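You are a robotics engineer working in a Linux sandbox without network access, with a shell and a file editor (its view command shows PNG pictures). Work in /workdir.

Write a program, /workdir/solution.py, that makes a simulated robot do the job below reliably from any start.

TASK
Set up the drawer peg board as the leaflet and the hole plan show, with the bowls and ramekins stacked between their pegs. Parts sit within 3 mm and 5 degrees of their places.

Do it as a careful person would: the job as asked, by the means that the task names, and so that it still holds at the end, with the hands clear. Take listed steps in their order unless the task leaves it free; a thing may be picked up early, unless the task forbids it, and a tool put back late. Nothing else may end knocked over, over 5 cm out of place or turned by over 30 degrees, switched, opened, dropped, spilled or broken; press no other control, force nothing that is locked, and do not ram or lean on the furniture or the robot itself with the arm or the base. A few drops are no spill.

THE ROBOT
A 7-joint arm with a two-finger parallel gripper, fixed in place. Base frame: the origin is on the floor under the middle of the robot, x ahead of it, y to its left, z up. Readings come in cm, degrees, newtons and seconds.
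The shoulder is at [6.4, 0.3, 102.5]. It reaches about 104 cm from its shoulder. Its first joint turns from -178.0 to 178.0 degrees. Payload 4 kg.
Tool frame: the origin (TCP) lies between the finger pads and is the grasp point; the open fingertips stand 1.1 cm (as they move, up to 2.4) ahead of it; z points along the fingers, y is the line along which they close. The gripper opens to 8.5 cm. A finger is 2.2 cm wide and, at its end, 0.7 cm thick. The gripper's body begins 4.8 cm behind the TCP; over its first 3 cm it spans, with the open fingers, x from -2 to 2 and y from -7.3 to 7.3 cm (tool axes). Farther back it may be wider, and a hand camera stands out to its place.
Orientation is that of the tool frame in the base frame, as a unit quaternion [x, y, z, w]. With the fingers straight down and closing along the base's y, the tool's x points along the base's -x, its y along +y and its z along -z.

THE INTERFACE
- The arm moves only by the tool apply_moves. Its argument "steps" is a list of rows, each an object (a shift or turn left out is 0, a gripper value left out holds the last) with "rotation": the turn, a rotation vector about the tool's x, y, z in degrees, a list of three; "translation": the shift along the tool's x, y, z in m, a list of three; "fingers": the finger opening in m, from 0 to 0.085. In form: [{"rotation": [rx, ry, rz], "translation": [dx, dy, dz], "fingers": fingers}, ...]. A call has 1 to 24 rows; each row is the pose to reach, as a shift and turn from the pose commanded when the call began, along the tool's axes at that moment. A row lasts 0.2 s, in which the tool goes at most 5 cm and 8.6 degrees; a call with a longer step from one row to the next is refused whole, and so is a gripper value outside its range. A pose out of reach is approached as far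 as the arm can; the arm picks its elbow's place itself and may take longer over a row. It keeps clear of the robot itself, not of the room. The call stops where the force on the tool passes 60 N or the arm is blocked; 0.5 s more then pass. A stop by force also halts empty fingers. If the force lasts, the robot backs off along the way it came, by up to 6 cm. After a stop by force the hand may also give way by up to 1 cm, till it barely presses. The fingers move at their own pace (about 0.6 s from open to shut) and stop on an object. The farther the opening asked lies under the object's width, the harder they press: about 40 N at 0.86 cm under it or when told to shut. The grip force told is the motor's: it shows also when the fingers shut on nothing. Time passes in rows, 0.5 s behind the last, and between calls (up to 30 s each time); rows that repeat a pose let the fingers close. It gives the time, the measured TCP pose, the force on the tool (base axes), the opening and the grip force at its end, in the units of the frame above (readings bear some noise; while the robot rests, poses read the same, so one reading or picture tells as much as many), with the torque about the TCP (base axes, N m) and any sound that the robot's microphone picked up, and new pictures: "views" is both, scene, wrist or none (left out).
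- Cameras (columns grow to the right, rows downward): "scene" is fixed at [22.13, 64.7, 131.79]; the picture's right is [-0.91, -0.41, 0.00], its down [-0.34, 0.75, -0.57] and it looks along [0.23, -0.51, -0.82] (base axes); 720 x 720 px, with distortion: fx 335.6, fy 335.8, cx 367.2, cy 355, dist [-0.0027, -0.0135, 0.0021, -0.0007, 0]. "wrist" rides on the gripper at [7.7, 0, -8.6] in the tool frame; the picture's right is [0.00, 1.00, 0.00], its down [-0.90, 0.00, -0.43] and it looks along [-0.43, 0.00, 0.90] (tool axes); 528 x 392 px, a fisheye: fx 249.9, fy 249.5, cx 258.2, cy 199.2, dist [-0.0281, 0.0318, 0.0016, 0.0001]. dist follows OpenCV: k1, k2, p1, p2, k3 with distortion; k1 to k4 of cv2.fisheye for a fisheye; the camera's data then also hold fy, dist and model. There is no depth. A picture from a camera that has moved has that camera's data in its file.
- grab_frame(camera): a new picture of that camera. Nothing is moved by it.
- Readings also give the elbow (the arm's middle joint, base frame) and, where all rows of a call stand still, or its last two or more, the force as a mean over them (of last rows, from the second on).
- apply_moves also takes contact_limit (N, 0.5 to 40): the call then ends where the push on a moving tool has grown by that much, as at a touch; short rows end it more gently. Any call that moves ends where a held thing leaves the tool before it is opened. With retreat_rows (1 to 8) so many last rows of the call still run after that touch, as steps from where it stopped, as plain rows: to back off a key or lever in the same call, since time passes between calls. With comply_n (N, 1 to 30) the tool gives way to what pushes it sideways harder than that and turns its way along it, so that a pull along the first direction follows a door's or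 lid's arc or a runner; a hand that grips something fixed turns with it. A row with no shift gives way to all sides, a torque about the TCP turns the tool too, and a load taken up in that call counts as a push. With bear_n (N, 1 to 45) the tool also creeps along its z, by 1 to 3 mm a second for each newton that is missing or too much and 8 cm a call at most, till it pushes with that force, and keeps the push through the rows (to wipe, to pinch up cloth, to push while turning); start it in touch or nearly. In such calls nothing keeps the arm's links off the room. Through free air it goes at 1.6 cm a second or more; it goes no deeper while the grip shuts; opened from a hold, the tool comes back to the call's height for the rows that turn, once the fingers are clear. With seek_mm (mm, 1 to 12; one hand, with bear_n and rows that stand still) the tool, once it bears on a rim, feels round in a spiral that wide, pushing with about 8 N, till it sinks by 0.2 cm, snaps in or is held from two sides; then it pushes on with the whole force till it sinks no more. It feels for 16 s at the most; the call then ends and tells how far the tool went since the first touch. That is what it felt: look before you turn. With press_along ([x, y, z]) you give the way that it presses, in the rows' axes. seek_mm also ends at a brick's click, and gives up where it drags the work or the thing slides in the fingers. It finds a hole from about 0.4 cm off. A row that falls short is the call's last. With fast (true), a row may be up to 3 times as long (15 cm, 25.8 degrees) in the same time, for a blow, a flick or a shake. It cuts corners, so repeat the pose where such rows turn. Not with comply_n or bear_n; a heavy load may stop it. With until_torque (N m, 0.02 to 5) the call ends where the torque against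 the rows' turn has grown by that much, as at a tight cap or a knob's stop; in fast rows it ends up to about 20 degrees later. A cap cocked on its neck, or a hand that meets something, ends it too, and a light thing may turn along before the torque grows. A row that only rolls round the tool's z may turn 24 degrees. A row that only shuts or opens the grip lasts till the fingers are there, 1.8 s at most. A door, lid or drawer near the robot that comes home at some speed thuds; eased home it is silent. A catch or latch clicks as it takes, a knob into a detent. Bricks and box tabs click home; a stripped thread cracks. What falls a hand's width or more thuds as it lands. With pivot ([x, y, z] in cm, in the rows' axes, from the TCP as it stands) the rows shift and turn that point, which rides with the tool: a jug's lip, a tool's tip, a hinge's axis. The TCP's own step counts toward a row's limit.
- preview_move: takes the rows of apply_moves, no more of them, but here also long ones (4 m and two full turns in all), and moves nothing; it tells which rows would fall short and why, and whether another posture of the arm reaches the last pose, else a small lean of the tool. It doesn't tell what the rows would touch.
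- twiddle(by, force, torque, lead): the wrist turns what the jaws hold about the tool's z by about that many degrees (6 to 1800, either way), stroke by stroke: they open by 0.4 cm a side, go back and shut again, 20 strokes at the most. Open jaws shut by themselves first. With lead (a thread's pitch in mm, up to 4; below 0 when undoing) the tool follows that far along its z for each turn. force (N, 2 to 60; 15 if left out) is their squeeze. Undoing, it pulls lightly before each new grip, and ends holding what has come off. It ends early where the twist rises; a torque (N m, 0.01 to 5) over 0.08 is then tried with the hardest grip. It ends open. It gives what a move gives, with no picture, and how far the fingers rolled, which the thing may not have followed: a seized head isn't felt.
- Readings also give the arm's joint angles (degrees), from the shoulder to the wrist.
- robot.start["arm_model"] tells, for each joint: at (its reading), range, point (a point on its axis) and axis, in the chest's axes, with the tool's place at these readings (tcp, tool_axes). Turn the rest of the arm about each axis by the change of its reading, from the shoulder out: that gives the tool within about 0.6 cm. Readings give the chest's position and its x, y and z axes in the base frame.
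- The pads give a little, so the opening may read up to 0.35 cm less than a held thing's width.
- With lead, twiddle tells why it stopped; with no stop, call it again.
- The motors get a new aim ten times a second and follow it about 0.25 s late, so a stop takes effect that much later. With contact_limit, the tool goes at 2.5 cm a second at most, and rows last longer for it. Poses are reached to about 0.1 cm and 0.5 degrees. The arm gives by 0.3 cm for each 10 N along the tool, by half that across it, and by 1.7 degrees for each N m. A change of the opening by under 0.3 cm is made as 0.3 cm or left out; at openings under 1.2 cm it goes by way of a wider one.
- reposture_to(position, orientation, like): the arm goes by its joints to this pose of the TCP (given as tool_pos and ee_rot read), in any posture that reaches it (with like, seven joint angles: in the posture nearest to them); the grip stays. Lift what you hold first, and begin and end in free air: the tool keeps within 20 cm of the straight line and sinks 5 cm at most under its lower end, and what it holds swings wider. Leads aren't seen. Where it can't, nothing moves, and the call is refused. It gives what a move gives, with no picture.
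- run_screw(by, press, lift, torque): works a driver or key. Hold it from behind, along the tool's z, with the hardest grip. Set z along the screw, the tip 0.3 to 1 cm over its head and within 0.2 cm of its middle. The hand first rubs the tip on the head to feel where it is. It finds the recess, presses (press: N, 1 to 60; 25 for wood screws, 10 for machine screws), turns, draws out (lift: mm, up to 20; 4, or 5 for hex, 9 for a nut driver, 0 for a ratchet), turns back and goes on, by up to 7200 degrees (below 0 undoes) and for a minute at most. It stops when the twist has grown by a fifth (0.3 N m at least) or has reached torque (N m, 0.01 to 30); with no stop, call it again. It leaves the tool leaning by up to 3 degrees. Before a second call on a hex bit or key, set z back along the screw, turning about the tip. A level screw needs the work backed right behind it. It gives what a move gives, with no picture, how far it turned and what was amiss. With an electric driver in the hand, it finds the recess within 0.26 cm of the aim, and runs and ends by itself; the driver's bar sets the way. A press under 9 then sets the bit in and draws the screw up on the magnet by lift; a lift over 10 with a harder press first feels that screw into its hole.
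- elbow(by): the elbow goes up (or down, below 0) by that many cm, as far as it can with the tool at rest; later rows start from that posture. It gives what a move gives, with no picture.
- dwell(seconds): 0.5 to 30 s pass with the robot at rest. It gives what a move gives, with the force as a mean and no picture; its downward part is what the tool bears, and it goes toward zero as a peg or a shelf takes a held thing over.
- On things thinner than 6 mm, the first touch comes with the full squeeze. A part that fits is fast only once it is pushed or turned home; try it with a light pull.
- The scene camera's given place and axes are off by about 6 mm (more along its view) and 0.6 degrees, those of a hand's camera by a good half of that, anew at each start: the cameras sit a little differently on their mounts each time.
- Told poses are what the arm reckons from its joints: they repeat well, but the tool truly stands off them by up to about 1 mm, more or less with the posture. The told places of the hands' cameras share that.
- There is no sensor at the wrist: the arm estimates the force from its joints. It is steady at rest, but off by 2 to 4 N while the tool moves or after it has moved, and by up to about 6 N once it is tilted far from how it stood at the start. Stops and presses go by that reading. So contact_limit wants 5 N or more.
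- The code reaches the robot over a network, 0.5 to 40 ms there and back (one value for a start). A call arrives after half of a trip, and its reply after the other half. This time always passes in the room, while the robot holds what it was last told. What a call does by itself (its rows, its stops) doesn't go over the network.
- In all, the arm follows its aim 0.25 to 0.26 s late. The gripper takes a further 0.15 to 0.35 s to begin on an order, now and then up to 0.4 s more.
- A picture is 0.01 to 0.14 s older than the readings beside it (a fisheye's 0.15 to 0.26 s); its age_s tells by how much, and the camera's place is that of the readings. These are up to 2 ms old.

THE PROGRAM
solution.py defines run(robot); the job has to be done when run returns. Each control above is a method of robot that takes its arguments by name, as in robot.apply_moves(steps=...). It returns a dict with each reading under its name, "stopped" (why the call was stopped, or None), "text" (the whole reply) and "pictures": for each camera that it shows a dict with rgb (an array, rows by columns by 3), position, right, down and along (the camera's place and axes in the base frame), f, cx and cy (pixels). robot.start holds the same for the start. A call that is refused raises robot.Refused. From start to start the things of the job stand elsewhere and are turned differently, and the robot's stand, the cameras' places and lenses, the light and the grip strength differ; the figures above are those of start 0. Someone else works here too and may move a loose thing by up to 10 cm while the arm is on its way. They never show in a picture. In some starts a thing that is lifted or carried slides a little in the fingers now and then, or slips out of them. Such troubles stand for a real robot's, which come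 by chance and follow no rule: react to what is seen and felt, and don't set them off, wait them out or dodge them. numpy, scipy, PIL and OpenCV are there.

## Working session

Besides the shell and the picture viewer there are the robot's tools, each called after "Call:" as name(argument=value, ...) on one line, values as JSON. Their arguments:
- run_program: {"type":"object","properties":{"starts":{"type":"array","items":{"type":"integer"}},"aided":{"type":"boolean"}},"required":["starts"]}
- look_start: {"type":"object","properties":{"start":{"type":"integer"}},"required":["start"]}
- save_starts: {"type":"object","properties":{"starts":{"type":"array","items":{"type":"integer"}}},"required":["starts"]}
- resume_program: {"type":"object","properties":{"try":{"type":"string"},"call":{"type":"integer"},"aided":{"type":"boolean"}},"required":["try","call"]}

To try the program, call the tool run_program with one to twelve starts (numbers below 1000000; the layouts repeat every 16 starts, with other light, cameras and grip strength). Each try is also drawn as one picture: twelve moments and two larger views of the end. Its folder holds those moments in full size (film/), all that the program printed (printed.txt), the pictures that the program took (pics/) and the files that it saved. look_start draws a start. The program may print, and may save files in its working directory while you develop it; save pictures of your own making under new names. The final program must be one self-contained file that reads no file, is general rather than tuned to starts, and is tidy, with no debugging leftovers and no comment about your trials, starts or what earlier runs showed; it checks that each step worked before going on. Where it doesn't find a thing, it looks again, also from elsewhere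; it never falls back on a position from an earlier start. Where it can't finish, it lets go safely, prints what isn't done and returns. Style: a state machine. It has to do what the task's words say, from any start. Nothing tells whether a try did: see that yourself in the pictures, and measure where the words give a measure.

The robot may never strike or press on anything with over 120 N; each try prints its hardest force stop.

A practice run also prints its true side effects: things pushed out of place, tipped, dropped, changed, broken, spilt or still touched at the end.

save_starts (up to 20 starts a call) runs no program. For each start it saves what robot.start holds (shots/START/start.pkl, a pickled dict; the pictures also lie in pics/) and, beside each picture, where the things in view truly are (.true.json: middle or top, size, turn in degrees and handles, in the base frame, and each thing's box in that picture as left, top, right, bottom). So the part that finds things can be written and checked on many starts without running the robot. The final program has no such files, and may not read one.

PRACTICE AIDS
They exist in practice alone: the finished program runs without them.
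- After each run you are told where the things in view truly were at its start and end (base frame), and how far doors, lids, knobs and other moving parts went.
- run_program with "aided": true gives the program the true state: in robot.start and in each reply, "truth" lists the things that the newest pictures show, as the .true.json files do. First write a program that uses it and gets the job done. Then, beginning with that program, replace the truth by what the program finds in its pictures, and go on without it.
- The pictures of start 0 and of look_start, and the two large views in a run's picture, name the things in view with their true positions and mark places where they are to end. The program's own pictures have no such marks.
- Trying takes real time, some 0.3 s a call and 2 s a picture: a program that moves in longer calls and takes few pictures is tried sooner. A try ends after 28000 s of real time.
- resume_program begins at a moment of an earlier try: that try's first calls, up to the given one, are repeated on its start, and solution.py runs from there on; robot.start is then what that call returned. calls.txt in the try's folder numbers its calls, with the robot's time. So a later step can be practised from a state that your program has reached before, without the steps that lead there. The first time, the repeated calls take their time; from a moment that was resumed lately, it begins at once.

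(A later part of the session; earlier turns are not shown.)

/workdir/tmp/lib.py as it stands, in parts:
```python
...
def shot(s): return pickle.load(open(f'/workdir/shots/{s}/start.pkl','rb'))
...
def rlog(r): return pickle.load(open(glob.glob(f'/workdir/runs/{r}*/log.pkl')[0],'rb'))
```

View /workdir/tmp/z.png

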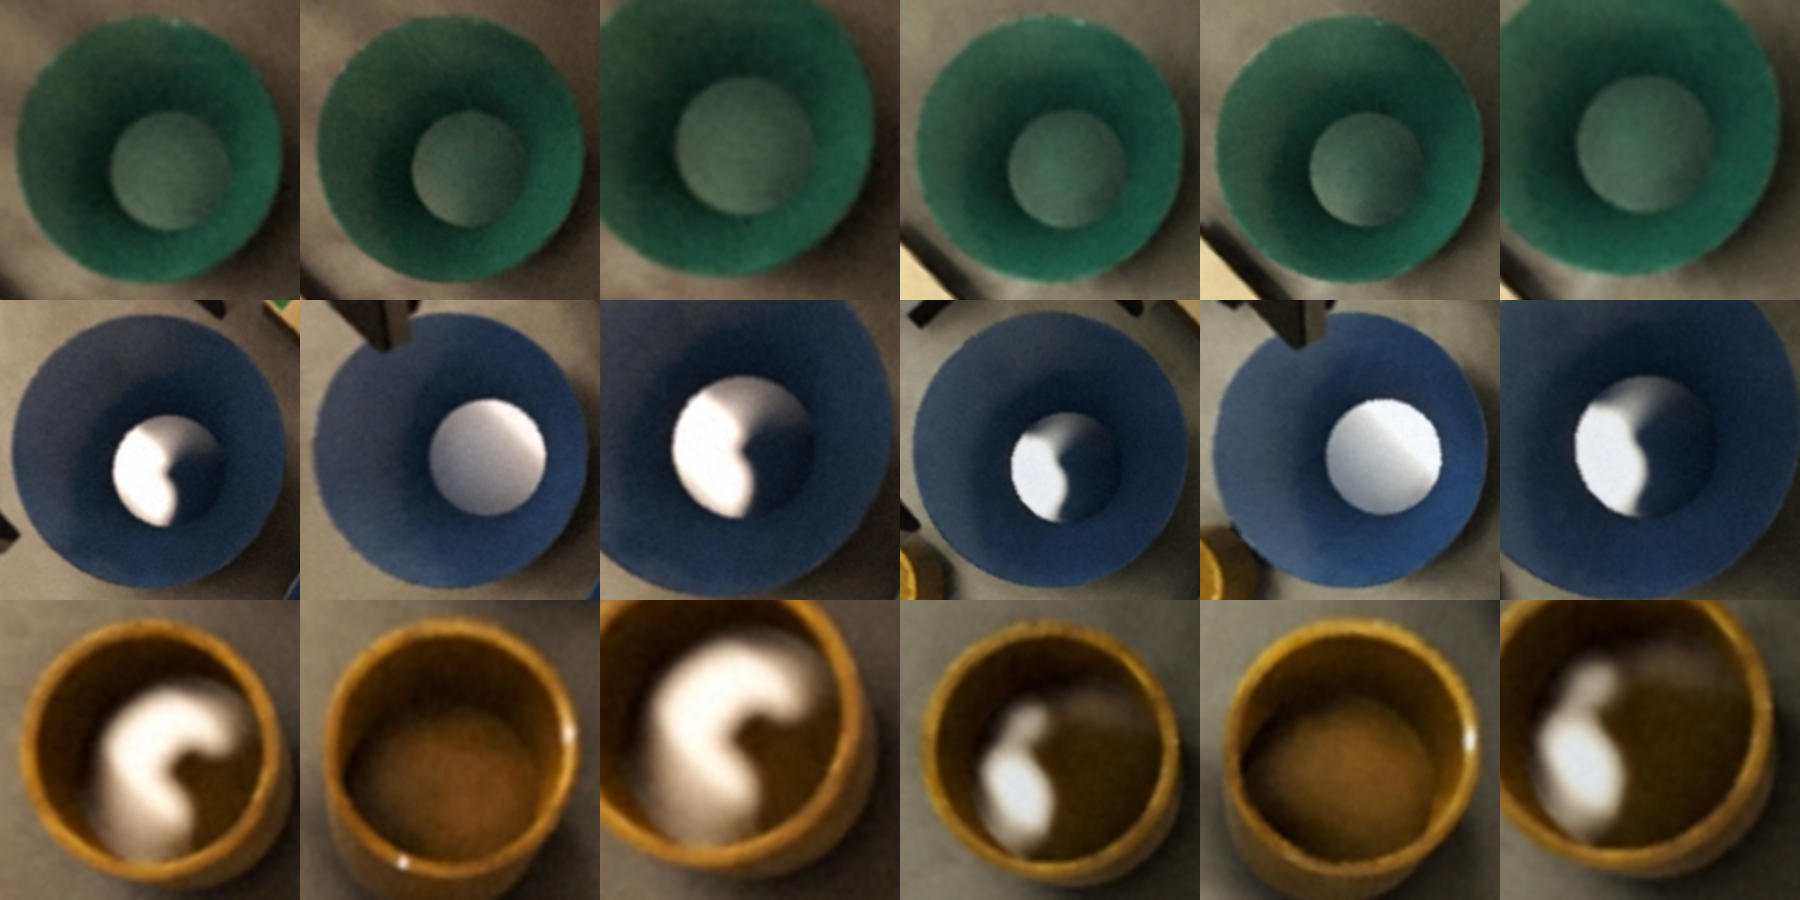

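```bash
cd /workdir && ls -la . src dev tmp runs && cat src/10_geometry.py src/20_board.py
```

```text
.:
total 60
drwxr-xr-x  9 agent agent  4096 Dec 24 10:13 .
drwxr-xr-x 22 root  root   4096 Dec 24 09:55 ..
drwxr-xr-x  2 agent agent  4096 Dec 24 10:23 dev
drwxr-xr-x  2 agent agent  4096 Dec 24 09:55 pics
drwxr-xr-x  9 agent agent  4096 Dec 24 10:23 runs
drwxr-xr-x 18 agent agent  4096 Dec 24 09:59 shots
-rw-r--r--  1 agent agent 22657 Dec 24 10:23 solution.py
drwxr-xr-x  2 agent agent  4096 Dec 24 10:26 src
drwxr-xr-x  3 agent agent  4096 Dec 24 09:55 start0
drwxr-xr-x  2 agent agent  4096 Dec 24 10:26 tmp

dev:
total 24
drwxr-xr-x 2 agent agent 4096 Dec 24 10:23 .
drwxr-xr-x 9 agent agent 4096 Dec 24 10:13 ..
-rw-r--r-- 1 agent agent 2234 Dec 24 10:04 base.py
-rw-r--r-- 1 agent agent 1153 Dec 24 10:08 e1.py
-rw-r--r-- 1 agent agent 3081 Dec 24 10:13 e2.py
-rw-r--r-- 1 agent agent 2768 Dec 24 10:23 e3.py

runs:
total 36
drwxr-xr-x 9 agent agent 4096 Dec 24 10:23 .
drwxr-xr-x 9 agent agent 4096 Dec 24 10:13 ..
drwxr-xr-x 3 agent agent 4096 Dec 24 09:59 002_start1
drwxr-xr-x 4 agent agent 4096 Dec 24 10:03 003_start0
drwxr-xr-x 4 agent agent 4096 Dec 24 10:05 004_start0
drwxr-xr-x 4 agent agent 4096 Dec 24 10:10 005_start0
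drwxr-xr-x 4 agent agent 4096 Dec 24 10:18 006_start0
drwxr-xr-x 4 agent agent 4096 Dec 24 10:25 007_start1
drwxr-xr-x 4 agent agent 4096 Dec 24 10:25 007_start2

src:
total 36
drwxr-xr-x 2 agent agent 4096 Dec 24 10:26 .
drwxr-xr-x 9 agent agent 4096 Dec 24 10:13 ..
-rw-r--r-- 1 agent agent 5520 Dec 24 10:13 10_geometry.py
-rw-r--r-- 1 agent agent 5004 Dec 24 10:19 20_board.py
-rw-r--r-- 1 agent agent 1557 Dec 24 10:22 30_colour.py
-rw-r--r-- 1 agent agent 5575 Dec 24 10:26 40_dishes.py

tmp:
total 23740
drwxr-xr-x 2 agent agent    4096 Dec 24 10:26 .
drwxr-xr-x 9 agent agent    4096 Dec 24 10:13 ..
-rw-r--r-- 1 agent agent    2946 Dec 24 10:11 cal.py
-rw-r--r-- 1 agent agent     584 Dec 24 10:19 crop.py
-rw-r--r-- 1 agent agent     561 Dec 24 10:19 lib.py
-rw-r--r-- 1 agent agent 3200821 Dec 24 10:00 m0.png
-rw-r--r-- 1 agent agent 3100398 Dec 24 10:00 m1.png
-rw-r--r-- 1 agent agent 3140553 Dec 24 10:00 m2.png
-rw-r--r-- 1 agent agent 3110914 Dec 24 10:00 m3.png
-rw-r--r-- 1 agent agent     730 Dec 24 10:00 mont.py
-rw-r--r-- 1 agent agent 4932434 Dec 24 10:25 s.png
-rw-r--r-- 1 agent agent     655 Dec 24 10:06 sheet.py
-rw-r--r-- 1 agent agent     602 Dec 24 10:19 t1.py
-rw-r--r-- 1 agent agent    1613 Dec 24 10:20 t2.py
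-rw-r--r-- 1 agent agent    1663 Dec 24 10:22 t3.py
-rw-r--r-- 1 agent agent     948 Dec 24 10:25 t4.py
-rw-r--r-- 1 agent agent    2004 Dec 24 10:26 t5.py
-rw-r--r-- 1 agent agent 5110460 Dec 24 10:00 w.png
-rw-r--r-- 1 agent agent 1643884 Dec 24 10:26 z.png
-rw-r--r-- 1 agent agent     609 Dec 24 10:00 z.py
-rw-r--r-- 1 agent agent     427 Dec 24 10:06 z2.py
import cv2
import numpy as np
from scipy.optimize import least_squares
from scipy.spatial.transform import Rotation

UP = np.array([0.0, 0.0, 1.0])
PITCH = 4.0
HOLE_RADIUS = 0.43
GRID = np.array([[PITCH * (c - 4), PITCH * (r - 2), 0.0] for r in range(5) for c in range(9)])


def turn(axis, degrees):
    return Rotation.from_euler(axis, degrees, degrees=True).as_matrix()


def spin(rotation_vector):
    return cv2.Rodrigues(np.asarray(rotation_vector, float))[0]


def unit(v):
    return v / np.linalg.norm(v, axis=-1, keepdims=True)


def wrap(degrees):
    return (degrees + 180.0) % 360.0 - 180.0


def heading(v):
    return float(np.degrees(np.arctan2(v[1], v[0])))


def flat_distance(a, b):
    return float(np.hypot(a[0] - b[0], a[1] - b[1]))


def hand_axes(facing, pitch=0.0, roll=0.0):
    """Tool axes with the fingers down and the camera on the side of the compass angle `facing`.

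    A pitch swings the fingertips toward the camera's side, a roll toward the tool's +y.
    """
    return turn("z", facing) @ np.diag([1.0, -1.0, -1.0]) @ turn("y", pitch) @ turn("x", -roll)


class View:
    """A picture with its camera; `mount` corrects the told place (turn and shift in camera axes)."""

    def __init__(self, picture, mount=np.zeros(6)):
        self.picture = picture
        self.rgb = np.asarray(picture["rgb"], np.float32)
        u, _, vt = np.linalg.svd(np.array([picture["right"], picture["down"], picture["along"]], float).T)
        self.told_axes = u @ vt
        self.told_place = np.array(picture["position"], float)
        self.focal = np.array([picture["f"], picture.get("fy", picture["f"])], float)
        self.middle = np.array([picture["cx"], picture["cy"]], float)
        self.dist = np.zeros(5)
        told = np.asarray(picture.get("dist", []), float)
        self.dist[:len(told)] = told
        self.fisheye = picture.get("model") == "fisheye"
        self.clear = np.ones(self.rgb.shape[:2], np.uint8)
        self.set_mount(mount)

    def set_mount(self, mount):
        self.axes = self.told_axes @ spin(mount[:3])
        self.place = self.told_place + self.told_axes @ mount[3:]

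    def project(self, points):
        c = (np.asarray(points, float) - self.place) @ self.axes
        k = self.dist
        if self.fisheye:
            r = np.maximum(np.hypot(c[..., 0], c[..., 1]), 1e-9)
            t = np.minimum(np.arctan2(r, c[..., 2]), 1.6)
            t2 = t * t
            plane = c[..., :2] * (t * (1 + t2 * (k[0] + t2 * (k[1] + t2 * (k[2] + t2 * k[3])))) / r)[..., None]
        else:
            plane = c[..., :2] / np.maximum(c[..., 2:], 1e-3)
            x, y = plane[..., 0], plane[..., 1]
            r2 = np.minimum(x * x + y * y, 3.0)
            gain = 1 + r2 * (k[0] + r2 * (k[1] + r2 * k[4]))
            x, y = np.clip(x, -3, 3), np.clip(y, -3, 3)
            plane = np.stack([x * gain + 2 * k[2] * x * y + k[3] * (r2 + 2 * x * x),
                              y * gain + 2 * k[3] * x * y + k[2] * (r2 + 2 * y * y)], -1)
        return plane * self.focal + self.middle

    def at_pixels(self, image, pixels):
        """Values of an image of this view at these pixels, and which of them are in clear sight."""
        shape = pixels.shape[:-1]
        grid = np.clip(pixels, -9, 9999).astype(np.float32).reshape(-1, shape[-1], 2)
        values = cv2.remap(image, grid, None, cv2.INTER_LINEAR, borderMode=cv2.BORDER_REPLICATE)
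        seen = cv2.remap(self.clear, grid, None, cv2.INTER_NEAREST) > 0
        return values.reshape(shape + image.shape[2:]), seen.reshape(shape)

    def at(self, image, points):
        return self.at_pixels(image, self.project(points))


class Board:
    """The peg board: the top of its middle hole, and the heading from column 1 to column 9."""

    def __init__(self, centre, yaw):
        self.centre = np.array(centre, float)
        self.yaw = float(yaw)
        self.axes = turn("z", yaw)

    def point(self, local):
        return self.centre + np.asarray(local, float) @ self.axes.T

    def local(self, points):
        return (np.asarray(points, float) - self.centre) @ self.axes

    def hole(self, name):
        return self.point(GRID[9 * "ABCDE".index(name[0]) + int(name[1]) - 1])


def plane_points(centre, axes, half_size, per_cm):
    """A raster of points on a level plane."""
    u, v = (np.arange(-int(h * per_cm), int(h * per_cm) + 1) / per_cm for h in half_size)
    return centre + u[None, :, None] * axes[:, 0] + v[:, None, None] * axes[:, 1]


def measure_holes(view, board):
    """Indices and exact pixels of those holes that show cleanly near where `board` puts them."""
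    patch = plane_points(np.zeros(3), np.eye(3), (0.9, 0.9), 15)
    reach = np.hypot(patch[..., 0], patch[..., 1])
    ring = (reach > 0.66) & (reach < 0.86)
    spots = board.point(GRID)
    red = np.ascontiguousarray(view.rgb[..., 0])
    for window in (0.9, 0.75, 0.65, 0.65):
        values, seen = view.at(red, spots[:, None, None] + patch)
        wood = np.maximum(np.median(values[:, ring], axis=1), 1.0)[:, None, None]
        dark = np.clip((0.85 * wood - values) / (0.55 * wood), 0, 1) * (reach < window)
        area = dark.sum((1, 2))
        spots = spots + (dark[..., None] * patch).sum((1, 2)) / np.maximum(area, 1e-6)[:, None]
    radius = np.sqrt(area / np.pi) / 15
    clean = (values[:, ring] < 0.62 * wood[:, 0]).mean(1) < 0.03
    good = seen.all((1, 2)) & clean & (wood[:, 0, 0] > 45) & (np.abs(radius - HOLE_RADIUS) < 0.1)
    return np.flatnonzero(good), view.project(spots[good])


def dark_dots(view, centre, half_size):
    """Places of hole-sized dark dots on a bright ground, taken to lie level with `centre`."""
    points = plane_points(centre, np.eye(3), (half_size, half_size), 5)
    red, seen = view.at(np.ascontiguousarray(view.rgb[..., 0]), points)
    core = cv2.GaussianBlur(red, (0, 0), 1.0)
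    ring = np.zeros((11, 11), np.uint8)
    cv2.circle(ring, (5, 5), 5, 1, 1)
    ground = cv2.erode(cv2.GaussianBlur(red, (0, 0), 0.7), ring)
    lowest = core <= cv2.erode(core, np.ones((7, 7), np.uint8))
    return points[lowest & seen & (core < 0.86 * ground) & (ground > 50)]


def grow_lattice(dots, seed):
    """Dots that continue a square cross of neighbours round the seed, and their lattice indices."""
    offsets = dots[:, :2] - dots[seed, :2]
    length = np.hypot(*offsets.T)
    near = offsets[(length > 0.75 * PITCH) & (length < 1.3 * PITCH)]
    for a in near:
        cross = np.array([[-a[1], a[0]], -a])
        gaps = np.linalg.norm(near[None] - cross[:, None], axis=2)
        if gaps.min(1).max() > 0.6:
            continue
        basis, origin = np.array([a, near[gaps[0].argmin()]]), np.zeros(2)
        for reach in (1, 2, 4, 8, 8):
            exact = (offsets - origin) @ np.linalg.inv(basis)
            index = np.round(exact)
            member = (np.abs(exact - index).max(1) < 0.13) & (np.abs(index).max(1) <= reach)
            design = np.column_stack([index[member], np.ones(member.sum())])
            if np.linalg.matrix_rank(design) < 3:
                return None
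            solved = np.linalg.lstsq(design, offsets[member], rcond=None)[0]
            basis, origin = solved[:2], solved[2]
            if np.linalg.det(basis) < 0.4 * PITCH ** 2:
                return None
        return np.flatnonzero(member), index[member].astype(int)
    return None


def fit_board(view, board, holes, pixels, free_height):
    """The board that best explains these hole pixels, and the median misfit in pixels."""
    def moved(x):
        return Board(board.centre + [x[0], x[1], x[3] if free_height else 0.0], board.yaw + x[2])

    fit = least_squares(lambda x: (view.project(moved(x).point(GRID[holes])) - pixels).ravel(),
                        np.zeros(3 + free_height), loss="soft_l1", f_scale=0.5)
    return moved(fit.x), float(np.median(np.hypot(*fit.fun.reshape(-1, 2).T)))


def outline_fit(view, board):
    """How well the green front edge and the bare wood at the other edges agree with `board`."""
    run = np.linspace(-1, 1, 25)
    front = np.column_stack([17 * run, 0 * run - 10.3, 0 * run])
    others = np.concatenate([np.column_stack([17 * run, 0 * run + 10.0, 0 * run]),
                             np.column_stack([0 * run - 18.0, 8 * run, 0 * run]),
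                             np.column_stack([0 * run + 18.0, 8 * run, 0 * run])])
    colours, seen = view.at(view.rgb, board.point(front))
    green = seen & (colours[:, 1] > 1.05 * colours[:, 0])
    colours, seen = view.at(view.rgb, board.point(others))
    inner, _ = view.at(view.rgb, board.point(GRID[:8] + [2, 6, 0]))
    wood = np.median(inner[:, 2] / (inner[:, 0] + 1))
    foreign = seen & (colours[:, 2] / (colours[:, 0] + 1) > wood + 0.17) & (colours[:, 0] > 50)
    return green.mean() - foreign.mean()


def find_board(view, around, half_size, least=14):
    """Searches a picture for the grid of holes; gives the board and its count of holes, or None."""
    dots = dark_dots(view, around, half_size)
    spent = np.zeros(len(dots), bool)
    found = []
    for seed in range(len(dots)):
        lattice = None if spent[seed] else grow_lattice(dots, seed)
        if lattice is None or len(lattice[0]) < least:
            continue
        members, index = lattice
        spent[members] = True
        windows = []
        for _ in range(4):
            index = np.column_stack([index[:, 1], -index[:, 0]])
            for column in range(index[:, 0].min() - 4, index[:, 0].max()):
                for row in range(index[:, 1].min() - 2, index[:, 1].max()):
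                    cell = index - [column, row]
                    inside = (cell >= 0).all(1) & (cell < [9, 5]).all(1)
                    windows.append((inside.sum(), members[inside], cell[inside] @ [1, 9]))
        most = max(w[0] for w in windows)
        for count, member, holes in windows:
            if count < max(least, most - 1):
                continue
            seen, model = dots[member, 0] + 1j * dots[member, 1], GRID[holes, 0] + 1j * GRID[holes, 1]
            yaw = np.angle(np.vdot(model - model.mean(), seen - seen.mean()))
            centre = seen.mean() - np.exp(1j * yaw) * model.mean()
            board = Board([centre.real, centre.imag, around[2]], np.degrees(yaw))
            board, misfit = fit_board(view, board, holes, view.project(dots[member]), True)
            if misfit < 1.6:
                found.append((count + 10 * outline_fit(view, board), board, count))
    if not found:
        return None
    return max(found, key=lambda f: f[0])[1:]
```

```bash
cd /workdir && cat src/30_colour.py src/40_dishes.py dev/base.py dev/e3.py tmp/lib.py tmp/t5.py
```

```text
def table_grey(view, board):
    """The colour of the bare table round the board, which serves as this camera's neutral."""
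    local = plane_points(np.array([0.0, -0.25, -1.5]), np.eye(3), (23.0, 15.0), 2).reshape(-1, 3)
    local = local[(np.abs(local[:, 0]) > 20.5) | (np.abs(local[:, 1]) > 13.0)]
    colours, seen = view.at(view.rgb, board.point(local))
    colours = colours[seen & (colours.min(1) > 30) & (colours.max(1) < 250)]
    tint = np.median(colours / colours[:, 1:2], axis=0)
    return tint / tint.mean()


def ramp(x, low, high):
    return np.clip((x - low) / (high - low), 0.0, 1.0)


def paint(view, grey):
    """Gives the view a soft mask and a strength image for each kind of part."""
    view.even = cv2.GaussianBlur(view.rgb, (0, 0), 0.6) / grey.astype(np.float32)
    r, g, b = cv2.split(view.even)
    soft = cv2.GaussianBlur(view.even, (0, 0), 0.7) + 4.0
    x, y = np.log(soft[..., 0] / soft[..., 1]), np.log(soft[..., 2] / soft[..., 1])
    lit = ramp(soft.max(2), 20, 32)
    view.mask = {
        "blue": lit * ramp(y, 0.14, 0.26) * ramp(-x, 0.0, 0.08),
        "teal": lit * ramp(-x, 0.14, 0.28) * ramp(y, -0.26, -0.16) * ramp(-y - 0.4 * x, -0.1, 0.0),
        "ramekin": lit * ramp(-y, 0.45, 0.62) * ramp(x, 0.03, 0.1) * ramp(-x - 0.12 * y, -0.36, -0.3),
        "peg": lit * ramp(x + 0.35 * y, 0.06, 0.13) * ramp(y, -0.68, -0.54) * ramp(-x, -0.62, -0.5),
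        "paper": ramp(-np.hypot(x - 0.02, y + 0.02), -0.16, -0.1) * lit,
    }
    view.strength = {"blue": b - r, "teal": g - r, "ramekin": r - b}
    return view


class Kind:
    """The shape of one kind of dish."""

    def __init__(self, name, radius, foot_radius, height):
        self.name, self.radius, self.foot_radius, self.height = name, radius, foot_radius, height


BLUE = Kind("blue", 5.9, 2.9, 5.2)
TEAL = Kind("teal", 4.4, 2.2, 4.0)
RAMEKIN = Kind("ramekin", 2.72, 2.3, 3.4)


def ring_kernel(inner, outer, per_cm):
    reach = np.hypot(*(np.indices((2 * int(outer * per_cm) + 3,) * 2) - int(outer * per_cm) - 1)) / per_cm
    kernel = ((reach >= inner) & (reach <= outer)).astype(np.float32)
    return kernel / kernel.sum()


def across(normal):
    """Two unit vectors square to the normal and to each other."""
    a = unit(np.cross(normal, [1.0, 0.0, 0.0] if abs(normal[0]) < 0.8 else [0.0, 1.0, 0.0]))
    return a, np.cross(normal, a)


def circle(normal, count):
    a, b = across(normal)
    angle = np.arange(count) * 2 * np.pi / count
    return np.outer(np.cos(angle), a) + np.outer(np.sin(angle), b)


def rim_candidates(view, kind, centre, axes, half_size):
    """Places, level with `centre`, where a ring of the kind's colour and size shows; best first."""
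    points = plane_points(centre, axes, np.add(half_size, kind.radius), 4)
    mask, seen = view.at(view.mask[kind.name], points)
    seen = seen.astype(np.float32)

    def mean_over(inner, outer):
        kernel = ring_kernel(inner, outer, 4)
        share = cv2.filter2D(seen, -1, kernel, borderType=cv2.BORDER_CONSTANT)
        return cv2.filter2D(mask * seen, -1, kernel, borderType=cv2.BORDER_CONSTANT) / np.maximum(share, 0.55)

    score = mean_over(kind.radius - 0.8, kind.radius - 0.15) - mean_over(kind.radius + 0.25, kind.radius + 1.0)
    peak = (score >= cv2.dilate(score, np.ones((15, 15), np.uint8))) & (score > 0.35)
    return points[peak][np.argsort(-score[peak])]


class Rim:
    """A dish's rim as measured: its middle, its normal, and how much of it was seen to fit."""

    def __init__(self, centre, normal=UP, share=0.0, support=0.0, misfit=9.0):
        self.centre, self.normal = np.array(centre, float), np.array(normal, float)
        self.share, self.support, self.misfit = share, support, misfit

    def lean(self):
        return float(np.degrees(np.arccos(np.clip(self.normal[2], -1, 1))))


def peak_place(response):
    """The exact place of the highest value in each row."""
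    best = response[:, 1:-1].argmax(1) + 1
    rows = np.arange(len(response))
    left, top, right = (response[rows, best + k] for k in (-1, 0, 1))
    return best + np.clip(0.5 * (left - right) / np.minimum(left - 2 * top + right, -1e-6), -0.5, 0.5), top


def rim_points(view, kind, rim, search):
    """Points, in the rim's supposed plane, through which the camera sees the rim; and how many could show."""
    step = max(0.025, 0.35 * np.linalg.norm(rim.centre - view.place) / view.focal[0])
    ridge = kind is RAMEKIN
    radius = kind.radius - (0.15 if ridge else 0.0)
    margin = max(4, int(0.3 / step))
    count = int(search / step) + margin
    radii = radius + step * np.arange(-count, count + 1)
    spokes = circle(rim.normal, 120)
    pixels = view.project(rim.centre + spokes[:, None] * radii[:, None])
    strength, seen = view.at_pixels(view.strength[kind.name], pixels)
    mask, _ = view.at_pixels(view.mask[kind.name], pixels)
    size = len(radii) - 2 * margin

    def shifted(values, by):
        return values[:, margin + by:margin + by + size]

    if ridge:
        strength = cv2.GaussianBlur(strength, (0, 0), sigmaX=0.06 / step, sigmaY=0.01)
        sides = np.stack([shifted(strength, -margin), shifted(strength, margin)])
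        response = (shifted(strength, 0) - sides.max(0)) * shifted(mask, 0)
    else:
        response = (shifted(strength, -2) - shifted(strength, 2)) * shifted(mask, -4) * (1.2 - shifted(mask, 4))
    place, height = peak_place(response)
    visible = seen[:, count - margin:count + margin + 1].all(1)
    keep = visible & (height > 4.0) & seen[np.arange(len(place)), np.round(place).astype(int) + margin]
    found = radii[margin] + step * place
    return (rim.centre + spokes * found[:, None])[keep], radius, visible.sum(), step


def fit_rim(views, kind, rim, freedom=2, searches=(1.0, 0.5, 0.3)):
    """Fits the rim in these views; `freedom` 2 shifts it level, 3 adds its height and 5 its lean."""
    for search in searches:
        traces = [rim_points(view, kind, rim, search) for view in views]
        eyes = np.concatenate([np.tile(view.place, (len(t[0]), 1)) for view, t in zip(views, traces)])
        if len(eyes) < 15:
            return Rim(rim.centre, rim.normal)
        rays = np.concatenate([t[0] for t in traces]) - eyes
        tolerance = np.concatenate([np.full(len(t[0]), max(0.07, 2.5 * t[3])) for t in traces])
        a, b = across(rim.normal)

        def moved(x):
            x = np.concatenate([x, np.zeros(5 - freedom)])
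            return rim.centre + x[:3], unit(rim.normal + x[3] * a + x[4] * b)

        def gaps(x):
            centre, normal = moved(x)
            hits = eyes + rays * (((centre - eyes) @ normal) / (rays @ normal))[:, None]
            return np.concatenate([(np.linalg.norm(hits - centre, axis=1) - traces[0][1]) / tolerance, 0.3 * x])

        x = least_squares(gaps, np.zeros(freedom), loss="soft_l1", f_scale=0.5).x
        fit = least_squares(gaps, x, loss="cauchy", f_scale=0.5)
        fits = np.abs(fit.fun[:-freedom]) < 1
        rim = Rim(*moved(fit.x), fits.sum() / max(1, sum(t[2] for t in traces)), fits.sum() / 120,
                  float(np.median(np.abs(fit.fun[:-freedom]) * tolerance)))
    return rim
import numpy as np, pickle, cv2
from scipy.spatial.transform import Rotation as Rot
np.set_printoptions(precision=3, suppress=True, linewidth=160)
DOWN=np.diag([-1.,1,-1])
def Rz(a): return Rot.from_euler('z',a,degrees=True).as_matrix()
def Rx(a): return Rot.from_euler('x',a,degrees=True).as_matrix()
def Ry(a): return Rot.from_euler('y',a,degrees=True).as_matrix()
def down(yaw): return Rz(yaw)@DOWN
class A:
    def __init__(s,robot):
        s.r=robot; s.log=[]; s.take(robot.start,'start'); s.f=0.085
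    def take(s,d,tag=''):
        s.d=d; s.p=np.array(d['tool_pos'],float); s.R=Rot.from_quat(d['ee_rot']).as_matrix()
        s.log.append((tag,d)); return d
    def move(s,p=None,R=None,f=None,step=4.0,views=None,tag='',hold=0,**kw):
        p=s.p if p is None else np.array(p,float); R=s.R if R is None else R
        while True:
            t=s.R.T@(p-s.p); rv=Rot.from_matrix(s.R.T@R).as_rotvec(degrees=True)
            n=max(1,int(np.ceil(max(np.linalg.norm(t)/step,np.linalg.norm(rv)/8.0))))
            m=min(n,24-hold)
            if f is not None: s.f=f/100
            rows=[dict(translation=list(t*(i+1)/n/100),rotation=list(rv*(i+1)/n),fingers=s.f) for i in range(m)]
            k=dict(kw)
            if m==n:
                rows+=[rows[-1]]*hold
                if views: k['views']=views
            d=s.take(s.r.apply_moves(steps=rows,**k),tag)
            if m==n or d['stopped']: break
        e=Rot.from_matrix(s.R.T@R).as_rotvec(degrees=True)
        print(tag,'t',d['clock'],'p',s.p,'err',s.p-p,e,'F',d['wrist_force'],'op',d['opening'],d['grasp_force'],'q',d['joint angles'],d['stopped'] or '')
        return d
    def grab(s,c='wrist',tag=''):
        d=s.r.grab_frame(camera=c); s.log.append((tag,d)); return d
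    def save(s,n='log.pkl'): pickle.dump(s.log,open(n,'wb'))
def thing(d,name): return [t for t in (d['truth']['things'] if isinstance(d['truth'],dict) else d['truth']) if t['name']==name]
def repost(a,p,yaw):
    az=np.degrees(np.arctan2(p[1],p[0]-6))
    q7=(180-(az-yaw)+180)%360-180
    d=a.take(a.r.reposture_to(position=[float(x) for x in p],orientation=[float(x) for x in Rot.from_matrix(down(yaw)).as_quat()],like=[float(az),20,0,80,0,80,float(q7)]),'repost')
    print(d['text'])
def run(robot):
    a=A(robot)
    b=thing(robot.start,'drawer peg board')[0]
    board=Board(b['centre'][:2]+[75.5],b['yaw']); board.centre=board.point([0,0.25,0])
    az=b['yaw']+90; W=lambda *x: board.point(x)
    v=View(robot.start['pictures']['scene']); bb,_=find_board(v,np.array([40,25,75.]),75); paint(v,table_grey(v,bb))
    def L(kind):
        out=[fit_rim([v],kind,Rim(c)) for c in rim_candidates(v,kind,bb.point([0,0,kind.height-1.5]),bb.axes,(50,25))]
        return [r.centre+board.centre-bb.centre for r in out if r.share>0.5]
    ram=sorted(L(RAMEKIN),key=lambda c:board.local(c)[0]); blue=sorted(L(BLUE),key=lambda c:board.local(c)[1]); teal=sorted(L(TEAL),key=lambda c:board.local(c)[1])
    print(ram,blue,teal)
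    try:
        a.move(a.p+[0,0,6])
        repost(a,W(0,-12,36),az-180)
        shots=[]
        for p,R in ((W(0,-3,22),hand_axes(az,20)),(W(4,-3,12),hand_axes(az+90)),(W(0,-3,12),hand_axes(az,0,25)),(W(-4,-3,12),hand_axes(az-90)),(W(0,-3,14),hand_axes(az,0,-25))):
            shots.append(a.move(p,R,hold=4,views='wrist',tag='cal')['pictures']['wrist'])
        a.move(W(0,-17,28),hand_axes(az,10),hold=4,views='wrist',tag='rack')
        a.move(W(-30,-10,26),hand_axes(az,20),hold=4,views='wrist',tag='left')
        a.move(W(30,-10,26),hand_axes(az,20),hold=4,views='wrist',tag='right')
        t=teal[0]
        a.move(t+[0,0,12],hand_axes(az,0),hold=4,views='wrist',tag='teal')
        # teal rim pinch
        for name,c,kind,tilt in (('teal',t,TEAL,30),('blue',blue[0],BLUE,30)):
            out=board.axes[:,0]*(1 if name=='teal' else -1)
            a.move([*a.p[:2],97]); a.move([*c[:2],97],hand_axes(az,0))
            d=a.move(c+[0,0,6],hand_axes(az,10),hold=4,views='wrist',tag=name)
            for k in (-1,1):
                a.move(c+[0,0,12]+board.axes[:,0]*k*0,hand_axes(az,0,k*35),hold=4,views='wrist',tag=name)
        c=ram[0]
        a.move([*a.p[:2],97]); a.move([*c[:2],97],hand_axes(az,0))
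        a.move(c+[0,0,5],hand_axes(az,10),hold=4,views='wrist',tag='ram')
        a.move(c+[0,0,5],hand_axes(az+60,0),hold=4,views='wrist',tag='ram')
        a.move(c+[0,0,5],hand_axes(az,0),hold=4,views='wrist',tag='ram')
        a.move(c+[0,0,0.6],hand_axes(az,0),hold=4,tag='down')
        a.move(f=0,hold=3,views='wrist',tag='shut')
        a.move(a.p+[0,0,18],hold=3,views='wrist',tag='lift')
        sc=np.array(robot.start['pictures']['scene']['position'])
        a.move(W(-22,-8,36),hand_axes(az,45),hold=3,views='scene',tag='show')
        a.move(W(-22,-8,36),hand_axes(az,75),hold=3,views='scene',tag='show')
        a.move(c+[0,0,18],hand_axes(az,0))
        a.move(c+[0,0,0.6],hand_axes(az,0),hold=3)
        a.move(f=8.5,hold=3)
        a.move(c+[0,0,18],hand_axes(az,0))
    finally:
        a.save()
import glob,pickle,json,time
for _f in sorted(glob.glob('/workdir/src/*.py')): exec(compile(open(_f).read(),_f,'exec'))
np.set_printoptions(precision=2, suppress=True, linewidth=180)
def shot(s): return pickle.load(open(f'/workdir/shots/{s}/start.pkl','rb'))
def truth(s): return json.load(open(f'/workdir/shots/{s}/pics/000_scene.true.json'))['things']
def true_board(s):
    b=truth(s)[0]; B=Board(b['centre'][:2]+[75.5],b['yaw']); return Board(B.point([0,.25,0]),B.yaw)
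def rlog(r): return pickle.load(open(glob.glob(f'/workdir/runs/{r}*/log.pkl')[0],'rb'))
exec(open('tmp/lib.py').read())
def calibrate(shots,board):
    obs=[]
    for pic in shots:
        v=View(pic); b=find_board(v,board.centre,30)[0]; i,uv=measure_holes(v,b); obs.append((v,i,uv))
    def f(x):
        b=Board(board.centre+x[6:9],board.yaw+x[9]); out=[]
        for v,i,uv in obs:
            v.set_mount(x[:6]); out.append((v.project(b.point(GRID[i]))-uv).ravel())
        return np.concatenate(out)
    r=least_squares(f,np.zeros(10),loss='soft_l1',f_scale=0.3)
    print('cal',np.degrees(r.x[:3]),r.x[3:],np.sqrt((r.fun**2).mean()),[len(o[1]) for o in obs])
    return r.x[:6],Board(board.centre+r.x[6:9],board.yaw+r.x[9])
if __name__=='__main__':
  out=[]
  for s in (1,2):
    log=rlog('007_start%d'%s)
    mount,B=calibrate([d['pictures']['wrist'] for t,d in log if t=='cal'],true_board(s))
    V=[(t,View(d['pictures']['wrist'],mount),d) for t,d in log if t in('teal','blue','ram','shut','lift')]
    g=table_grey(View(log[3][1]['pictures']['wrist'],mount),B)
    for t,v,d in V: paint(v,g)
    for name,kind in (('teal',TEAL),('blue',BLUE),('ram',RAMEKIN)):
        vs=[v for t,v,d in V if t==name]; p=[d['tool_pos'] for t,v,d in V if t==name][-1]
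        c=np.array([p[0],p[1],74+kind.height]); R0=kind.radius; res=[]
        for dr in np.arange(-0.2,0.21,0.03):
            kind.radius=R0+dr; r=fit_rim(vs,kind,Rim(c),3); res.append((r.misfit,kind.radius,r.centre,r.share))
        best=min(res,key=lambda o:o[0]); kind.radius=R0; print(name,best,B.centre[2])
        for v in vs:
            for fr in (2,5):
                r=fit_rim([v],kind,Rim(best[2]),fr); print('   ',r.centre,round(r.lean(),1),round(r.share,2),round(r.misfit,3),end='')
            print()
        row=[cv2.resize(v.at(v.rgb,plane_points(best[2]-[0,0,dz],np.eye(3),(kind.radius+.5,)*2,20))[0],(300,300)) for v,dz in ((vs[0],0),(vs[1],0),(vs[0],kind.height-0.6))]
        out.append(np.hstack(row))
  cv2.imwrite('tmp/z.png',np.hstack([np.vstack(out[:3]),np.vstack(out[3:])])[...,::-1].astype(np.uint8))
```

View /workdir/start0/pics/000_scene.png

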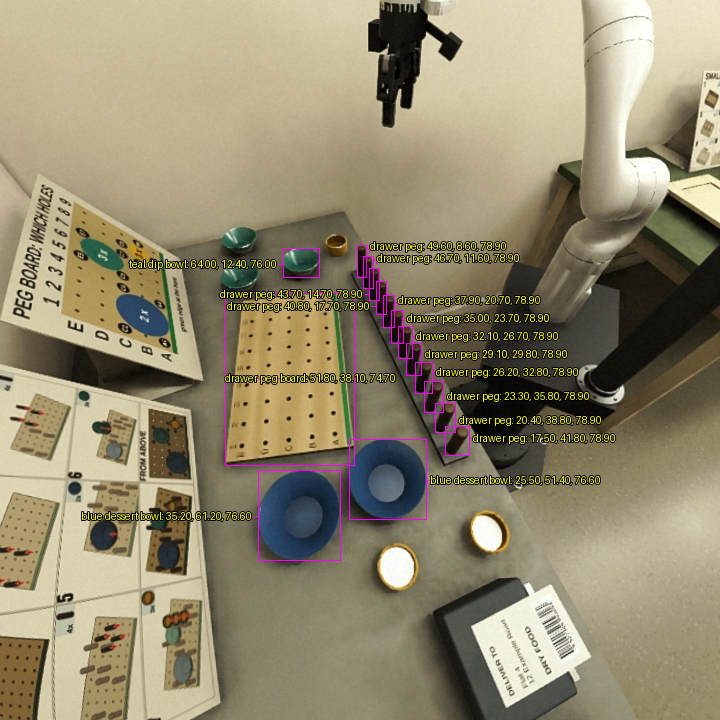

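```bash
cd /workdir && cat tmp/sheet.py tmp/crop.py; python3 -c "
exec(open('tmp/lib.py').read())
for r in ('006_start0','007_start1'):
    print(r,[(i,t) for i,(t,d) in enumerate(rlog(r)) if d.get('pictures')])
s=shot(0); print(s.keys()); print(s['arm_model']); print({k:v for k,v in s['pictures']['wrist'].items() if k!='rgb'}); print(s['text'])
"; python3 tmp/sheet.py 007_start1 wrist 4 0.75 rack left right ram shut lift
```

```text
import sys,pickle,numpy as np,cv2
log=pickle.load(open(sys.argv[1]+'/log.pkl','rb'))
cam=sys.argv[2]; cols=int(sys.argv[3]); sc=float(sys.argv[4]); sel=sys.argv[5:] 
ims=[]
for i,(t,d) in enumerate(log):
    if cam in d.get('pictures',{}) and (not sel or str(i) in sel or any(t.startswith(x) for x in sel)):
        im=cv2.resize(d['pictures'][cam]['rgb'][:,:,::-1],None,fx=sc,fy=sc,interpolation=cv2.INTER_CUBIC if sc>1 else cv2.INTER_AREA)
        cv2.putText(im,f'{i} {t}',(5,18),0,0.6,(0,0,255),2); ims.append(im)
while len(ims)%cols: ims.append(ims[0]*0)
cv2.imwrite('tmp/s.png',np.vstack([np.hstack(ims[i:i+cols]) for i in range(0,len(ims),cols)]))
import sys,pickle,numpy as np,cv2
log=pickle.load(open(sys.argv[1]+'/log.pkl','rb'))
x,y,w,h,s=map(int,sys.argv[2].split(',')); gam=float(sys.argv[3]); cols=int(sys.argv[4])
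ims=[]
for i in sys.argv[5:]:
    cam='scene' if i[0]=='s' else 'wrist'
    im=log[int(i.strip('s'))][1]['pictures'][cam]['rgb'][:,:,::-1]
    im=(255*(im/255.)**gam).astype(np.uint8)
    ims.append(cv2.resize(im[y:y+h,x:x+w],None,fx=s,fy=s,interpolation=cv2.INTER_CUBIC))
while len(ims)%cols: ims.append(ims[0]*0)
cv2.imwrite('tmp/z.png',np.vstack([np.hstack(ims[i:i+cols]) for i in range(0,len(ims),cols)]))
006_start0 [(0, 'start'), (3, 'cal'), (4, 'cal'), (5, 'cal'), (6, 'cal'), (8, 'over'), (15, 'lifted'), (17, 'hover'), (29, 'in'), (31, 'left'), (33, 'over'), (40, 'lifted'), (42, 'hover'), (54, 'in'), (56, 'left'), (58, 'over'), (65, 'lifted'), (67, 'hover'), (79, 'in'), (81, 'left'), (83, 'over'), (90, 'lifted'), (92, 'hover'), (100, 'in')]
007_start1 [(0, 'start'), (3, 'cal'), (4, 'cal'), (5, 'cal'), (6, 'cal'), (7, 'cal'), (8, 'rack'), (9, 'left'), (10, 'right'), (11, 'teal'), (14, 'teal'), (15, 'teal'), (16, 'teal'), (19, 'blue'), (20, 'blue'), (21, 'blue'), (24, 'ram'), (25, 'ram'), (26, 'ram'), (28, 'shut'), (29, 'lift'), (30, 'show'), (31, 'show')]
dict_keys(['stopped', 'text', 'clock', 'tool_pos', 'ee_rot', 'wrist_force', 'ft_torque', 'opening', 'grasp_force', 'joint angles', 'elbow', 'chest position', 'chest axes', 'pictures', 'arm_model'])
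{'at': [124.56, -43.19, 82.32, 88.13, 43.07, 96.49, 141.13], 'range': [[-175.0, 175.0], [-126.0, 126.0], [-175.0, 175.0], [2.0, 145.0], [-175.0, 175.0], [-117.0, 117.0], [-175.0, 175.0]], 'point': [[6.0, 0.0, -12.84], [6.44, 0.3, 0.0], [15.14, -11.19, 15.34], [22.97, -22.72, 31.11], [38.76, -9.39, 33.94], [46.93, -2.77, 35.16], [46.96, -2.73, 18.42]], 'axis': [[0.0, 0.0, 1.0], [-0.8235, -0.5673, 0.0], [-0.3883, 0.5636, -0.7291], [-0.52, 0.5192, 0.6783], [-0.7731, -0.6237, -0.1152], [-0.6279, 0.7783, -0.0002], [-0.0019, -0.0013, 1.0]], 'slides': [False, False, False, False, False, False, False], 'tcp': [46.98, -2.71, 4.21], 'tool_axes': [[-1.0, -0.0005, -0.0019], [-0.0005, 1.0, 0.0013], [0.0019, 0.0013, -1.0]]}
{'position': array([ 39.29,  -2.75, 115.36]), 'right': array([-0.,  1., -0.]), 'down': array([0.9 , 0.  , 0.43]), 'along': array([ 0.43,  0.  , -0.9 ]), 'f': 249.9, 'cx': 258.2, 'cy': 199.2, 'fy': 249.5, 'dist': array([-0.03,  0.03,  0.  ,  0.  ]), 'model': 'fisheye', 'age_s': 0.171}
clock: 0.0
tool_pos: [46.98, -2.72, 106.69]
ee_rot: [0.0, 1.0, 0.001, 0.001]
wrist_force: [0.0, 0.0, 0.0]
ft_torque: [0.0, 0.0, 0.0]
opening: 8.52
grasp_force: 0.0
joint angles: [124.6, -43.2, 82.3, 88.1, 43.1, 96.5, 141.1]
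elbow: [22.98, -22.7, 133.6]
chest position: [-0.0, -0.0, 102.48]
chest axes: [[1.0, -0.0002, 0.0], [0.0002, 1.0, 0.0], [0.0, 0.0, 1.0]]Traceback (most recent call last):
  File "/workdir/tmp/sheet.py", line 2, in <module>
    log=pickle.load(open(sys.argv[1]+'/log.pkl','rb'))
                    ~~~~^^^^^^^^^^^^^^^^^^^^^^^^^^^^^
FileNotFoundError: [Errno 2] No such file or directory: '007_start1/log.pkl'
```

```bash
cd /workdir && python3 tmp/sheet.py runs/007_start1 wrist 3 1.0 rack left right ram shut lift 3 && cp tmp/s.png tmp/s1.png && python3 tmp/sheet.py runs/006_start0 wrist 4 0.9 8 15 17 31 33 40 42 56 83 90 92 100
```

```text
(no output)
```

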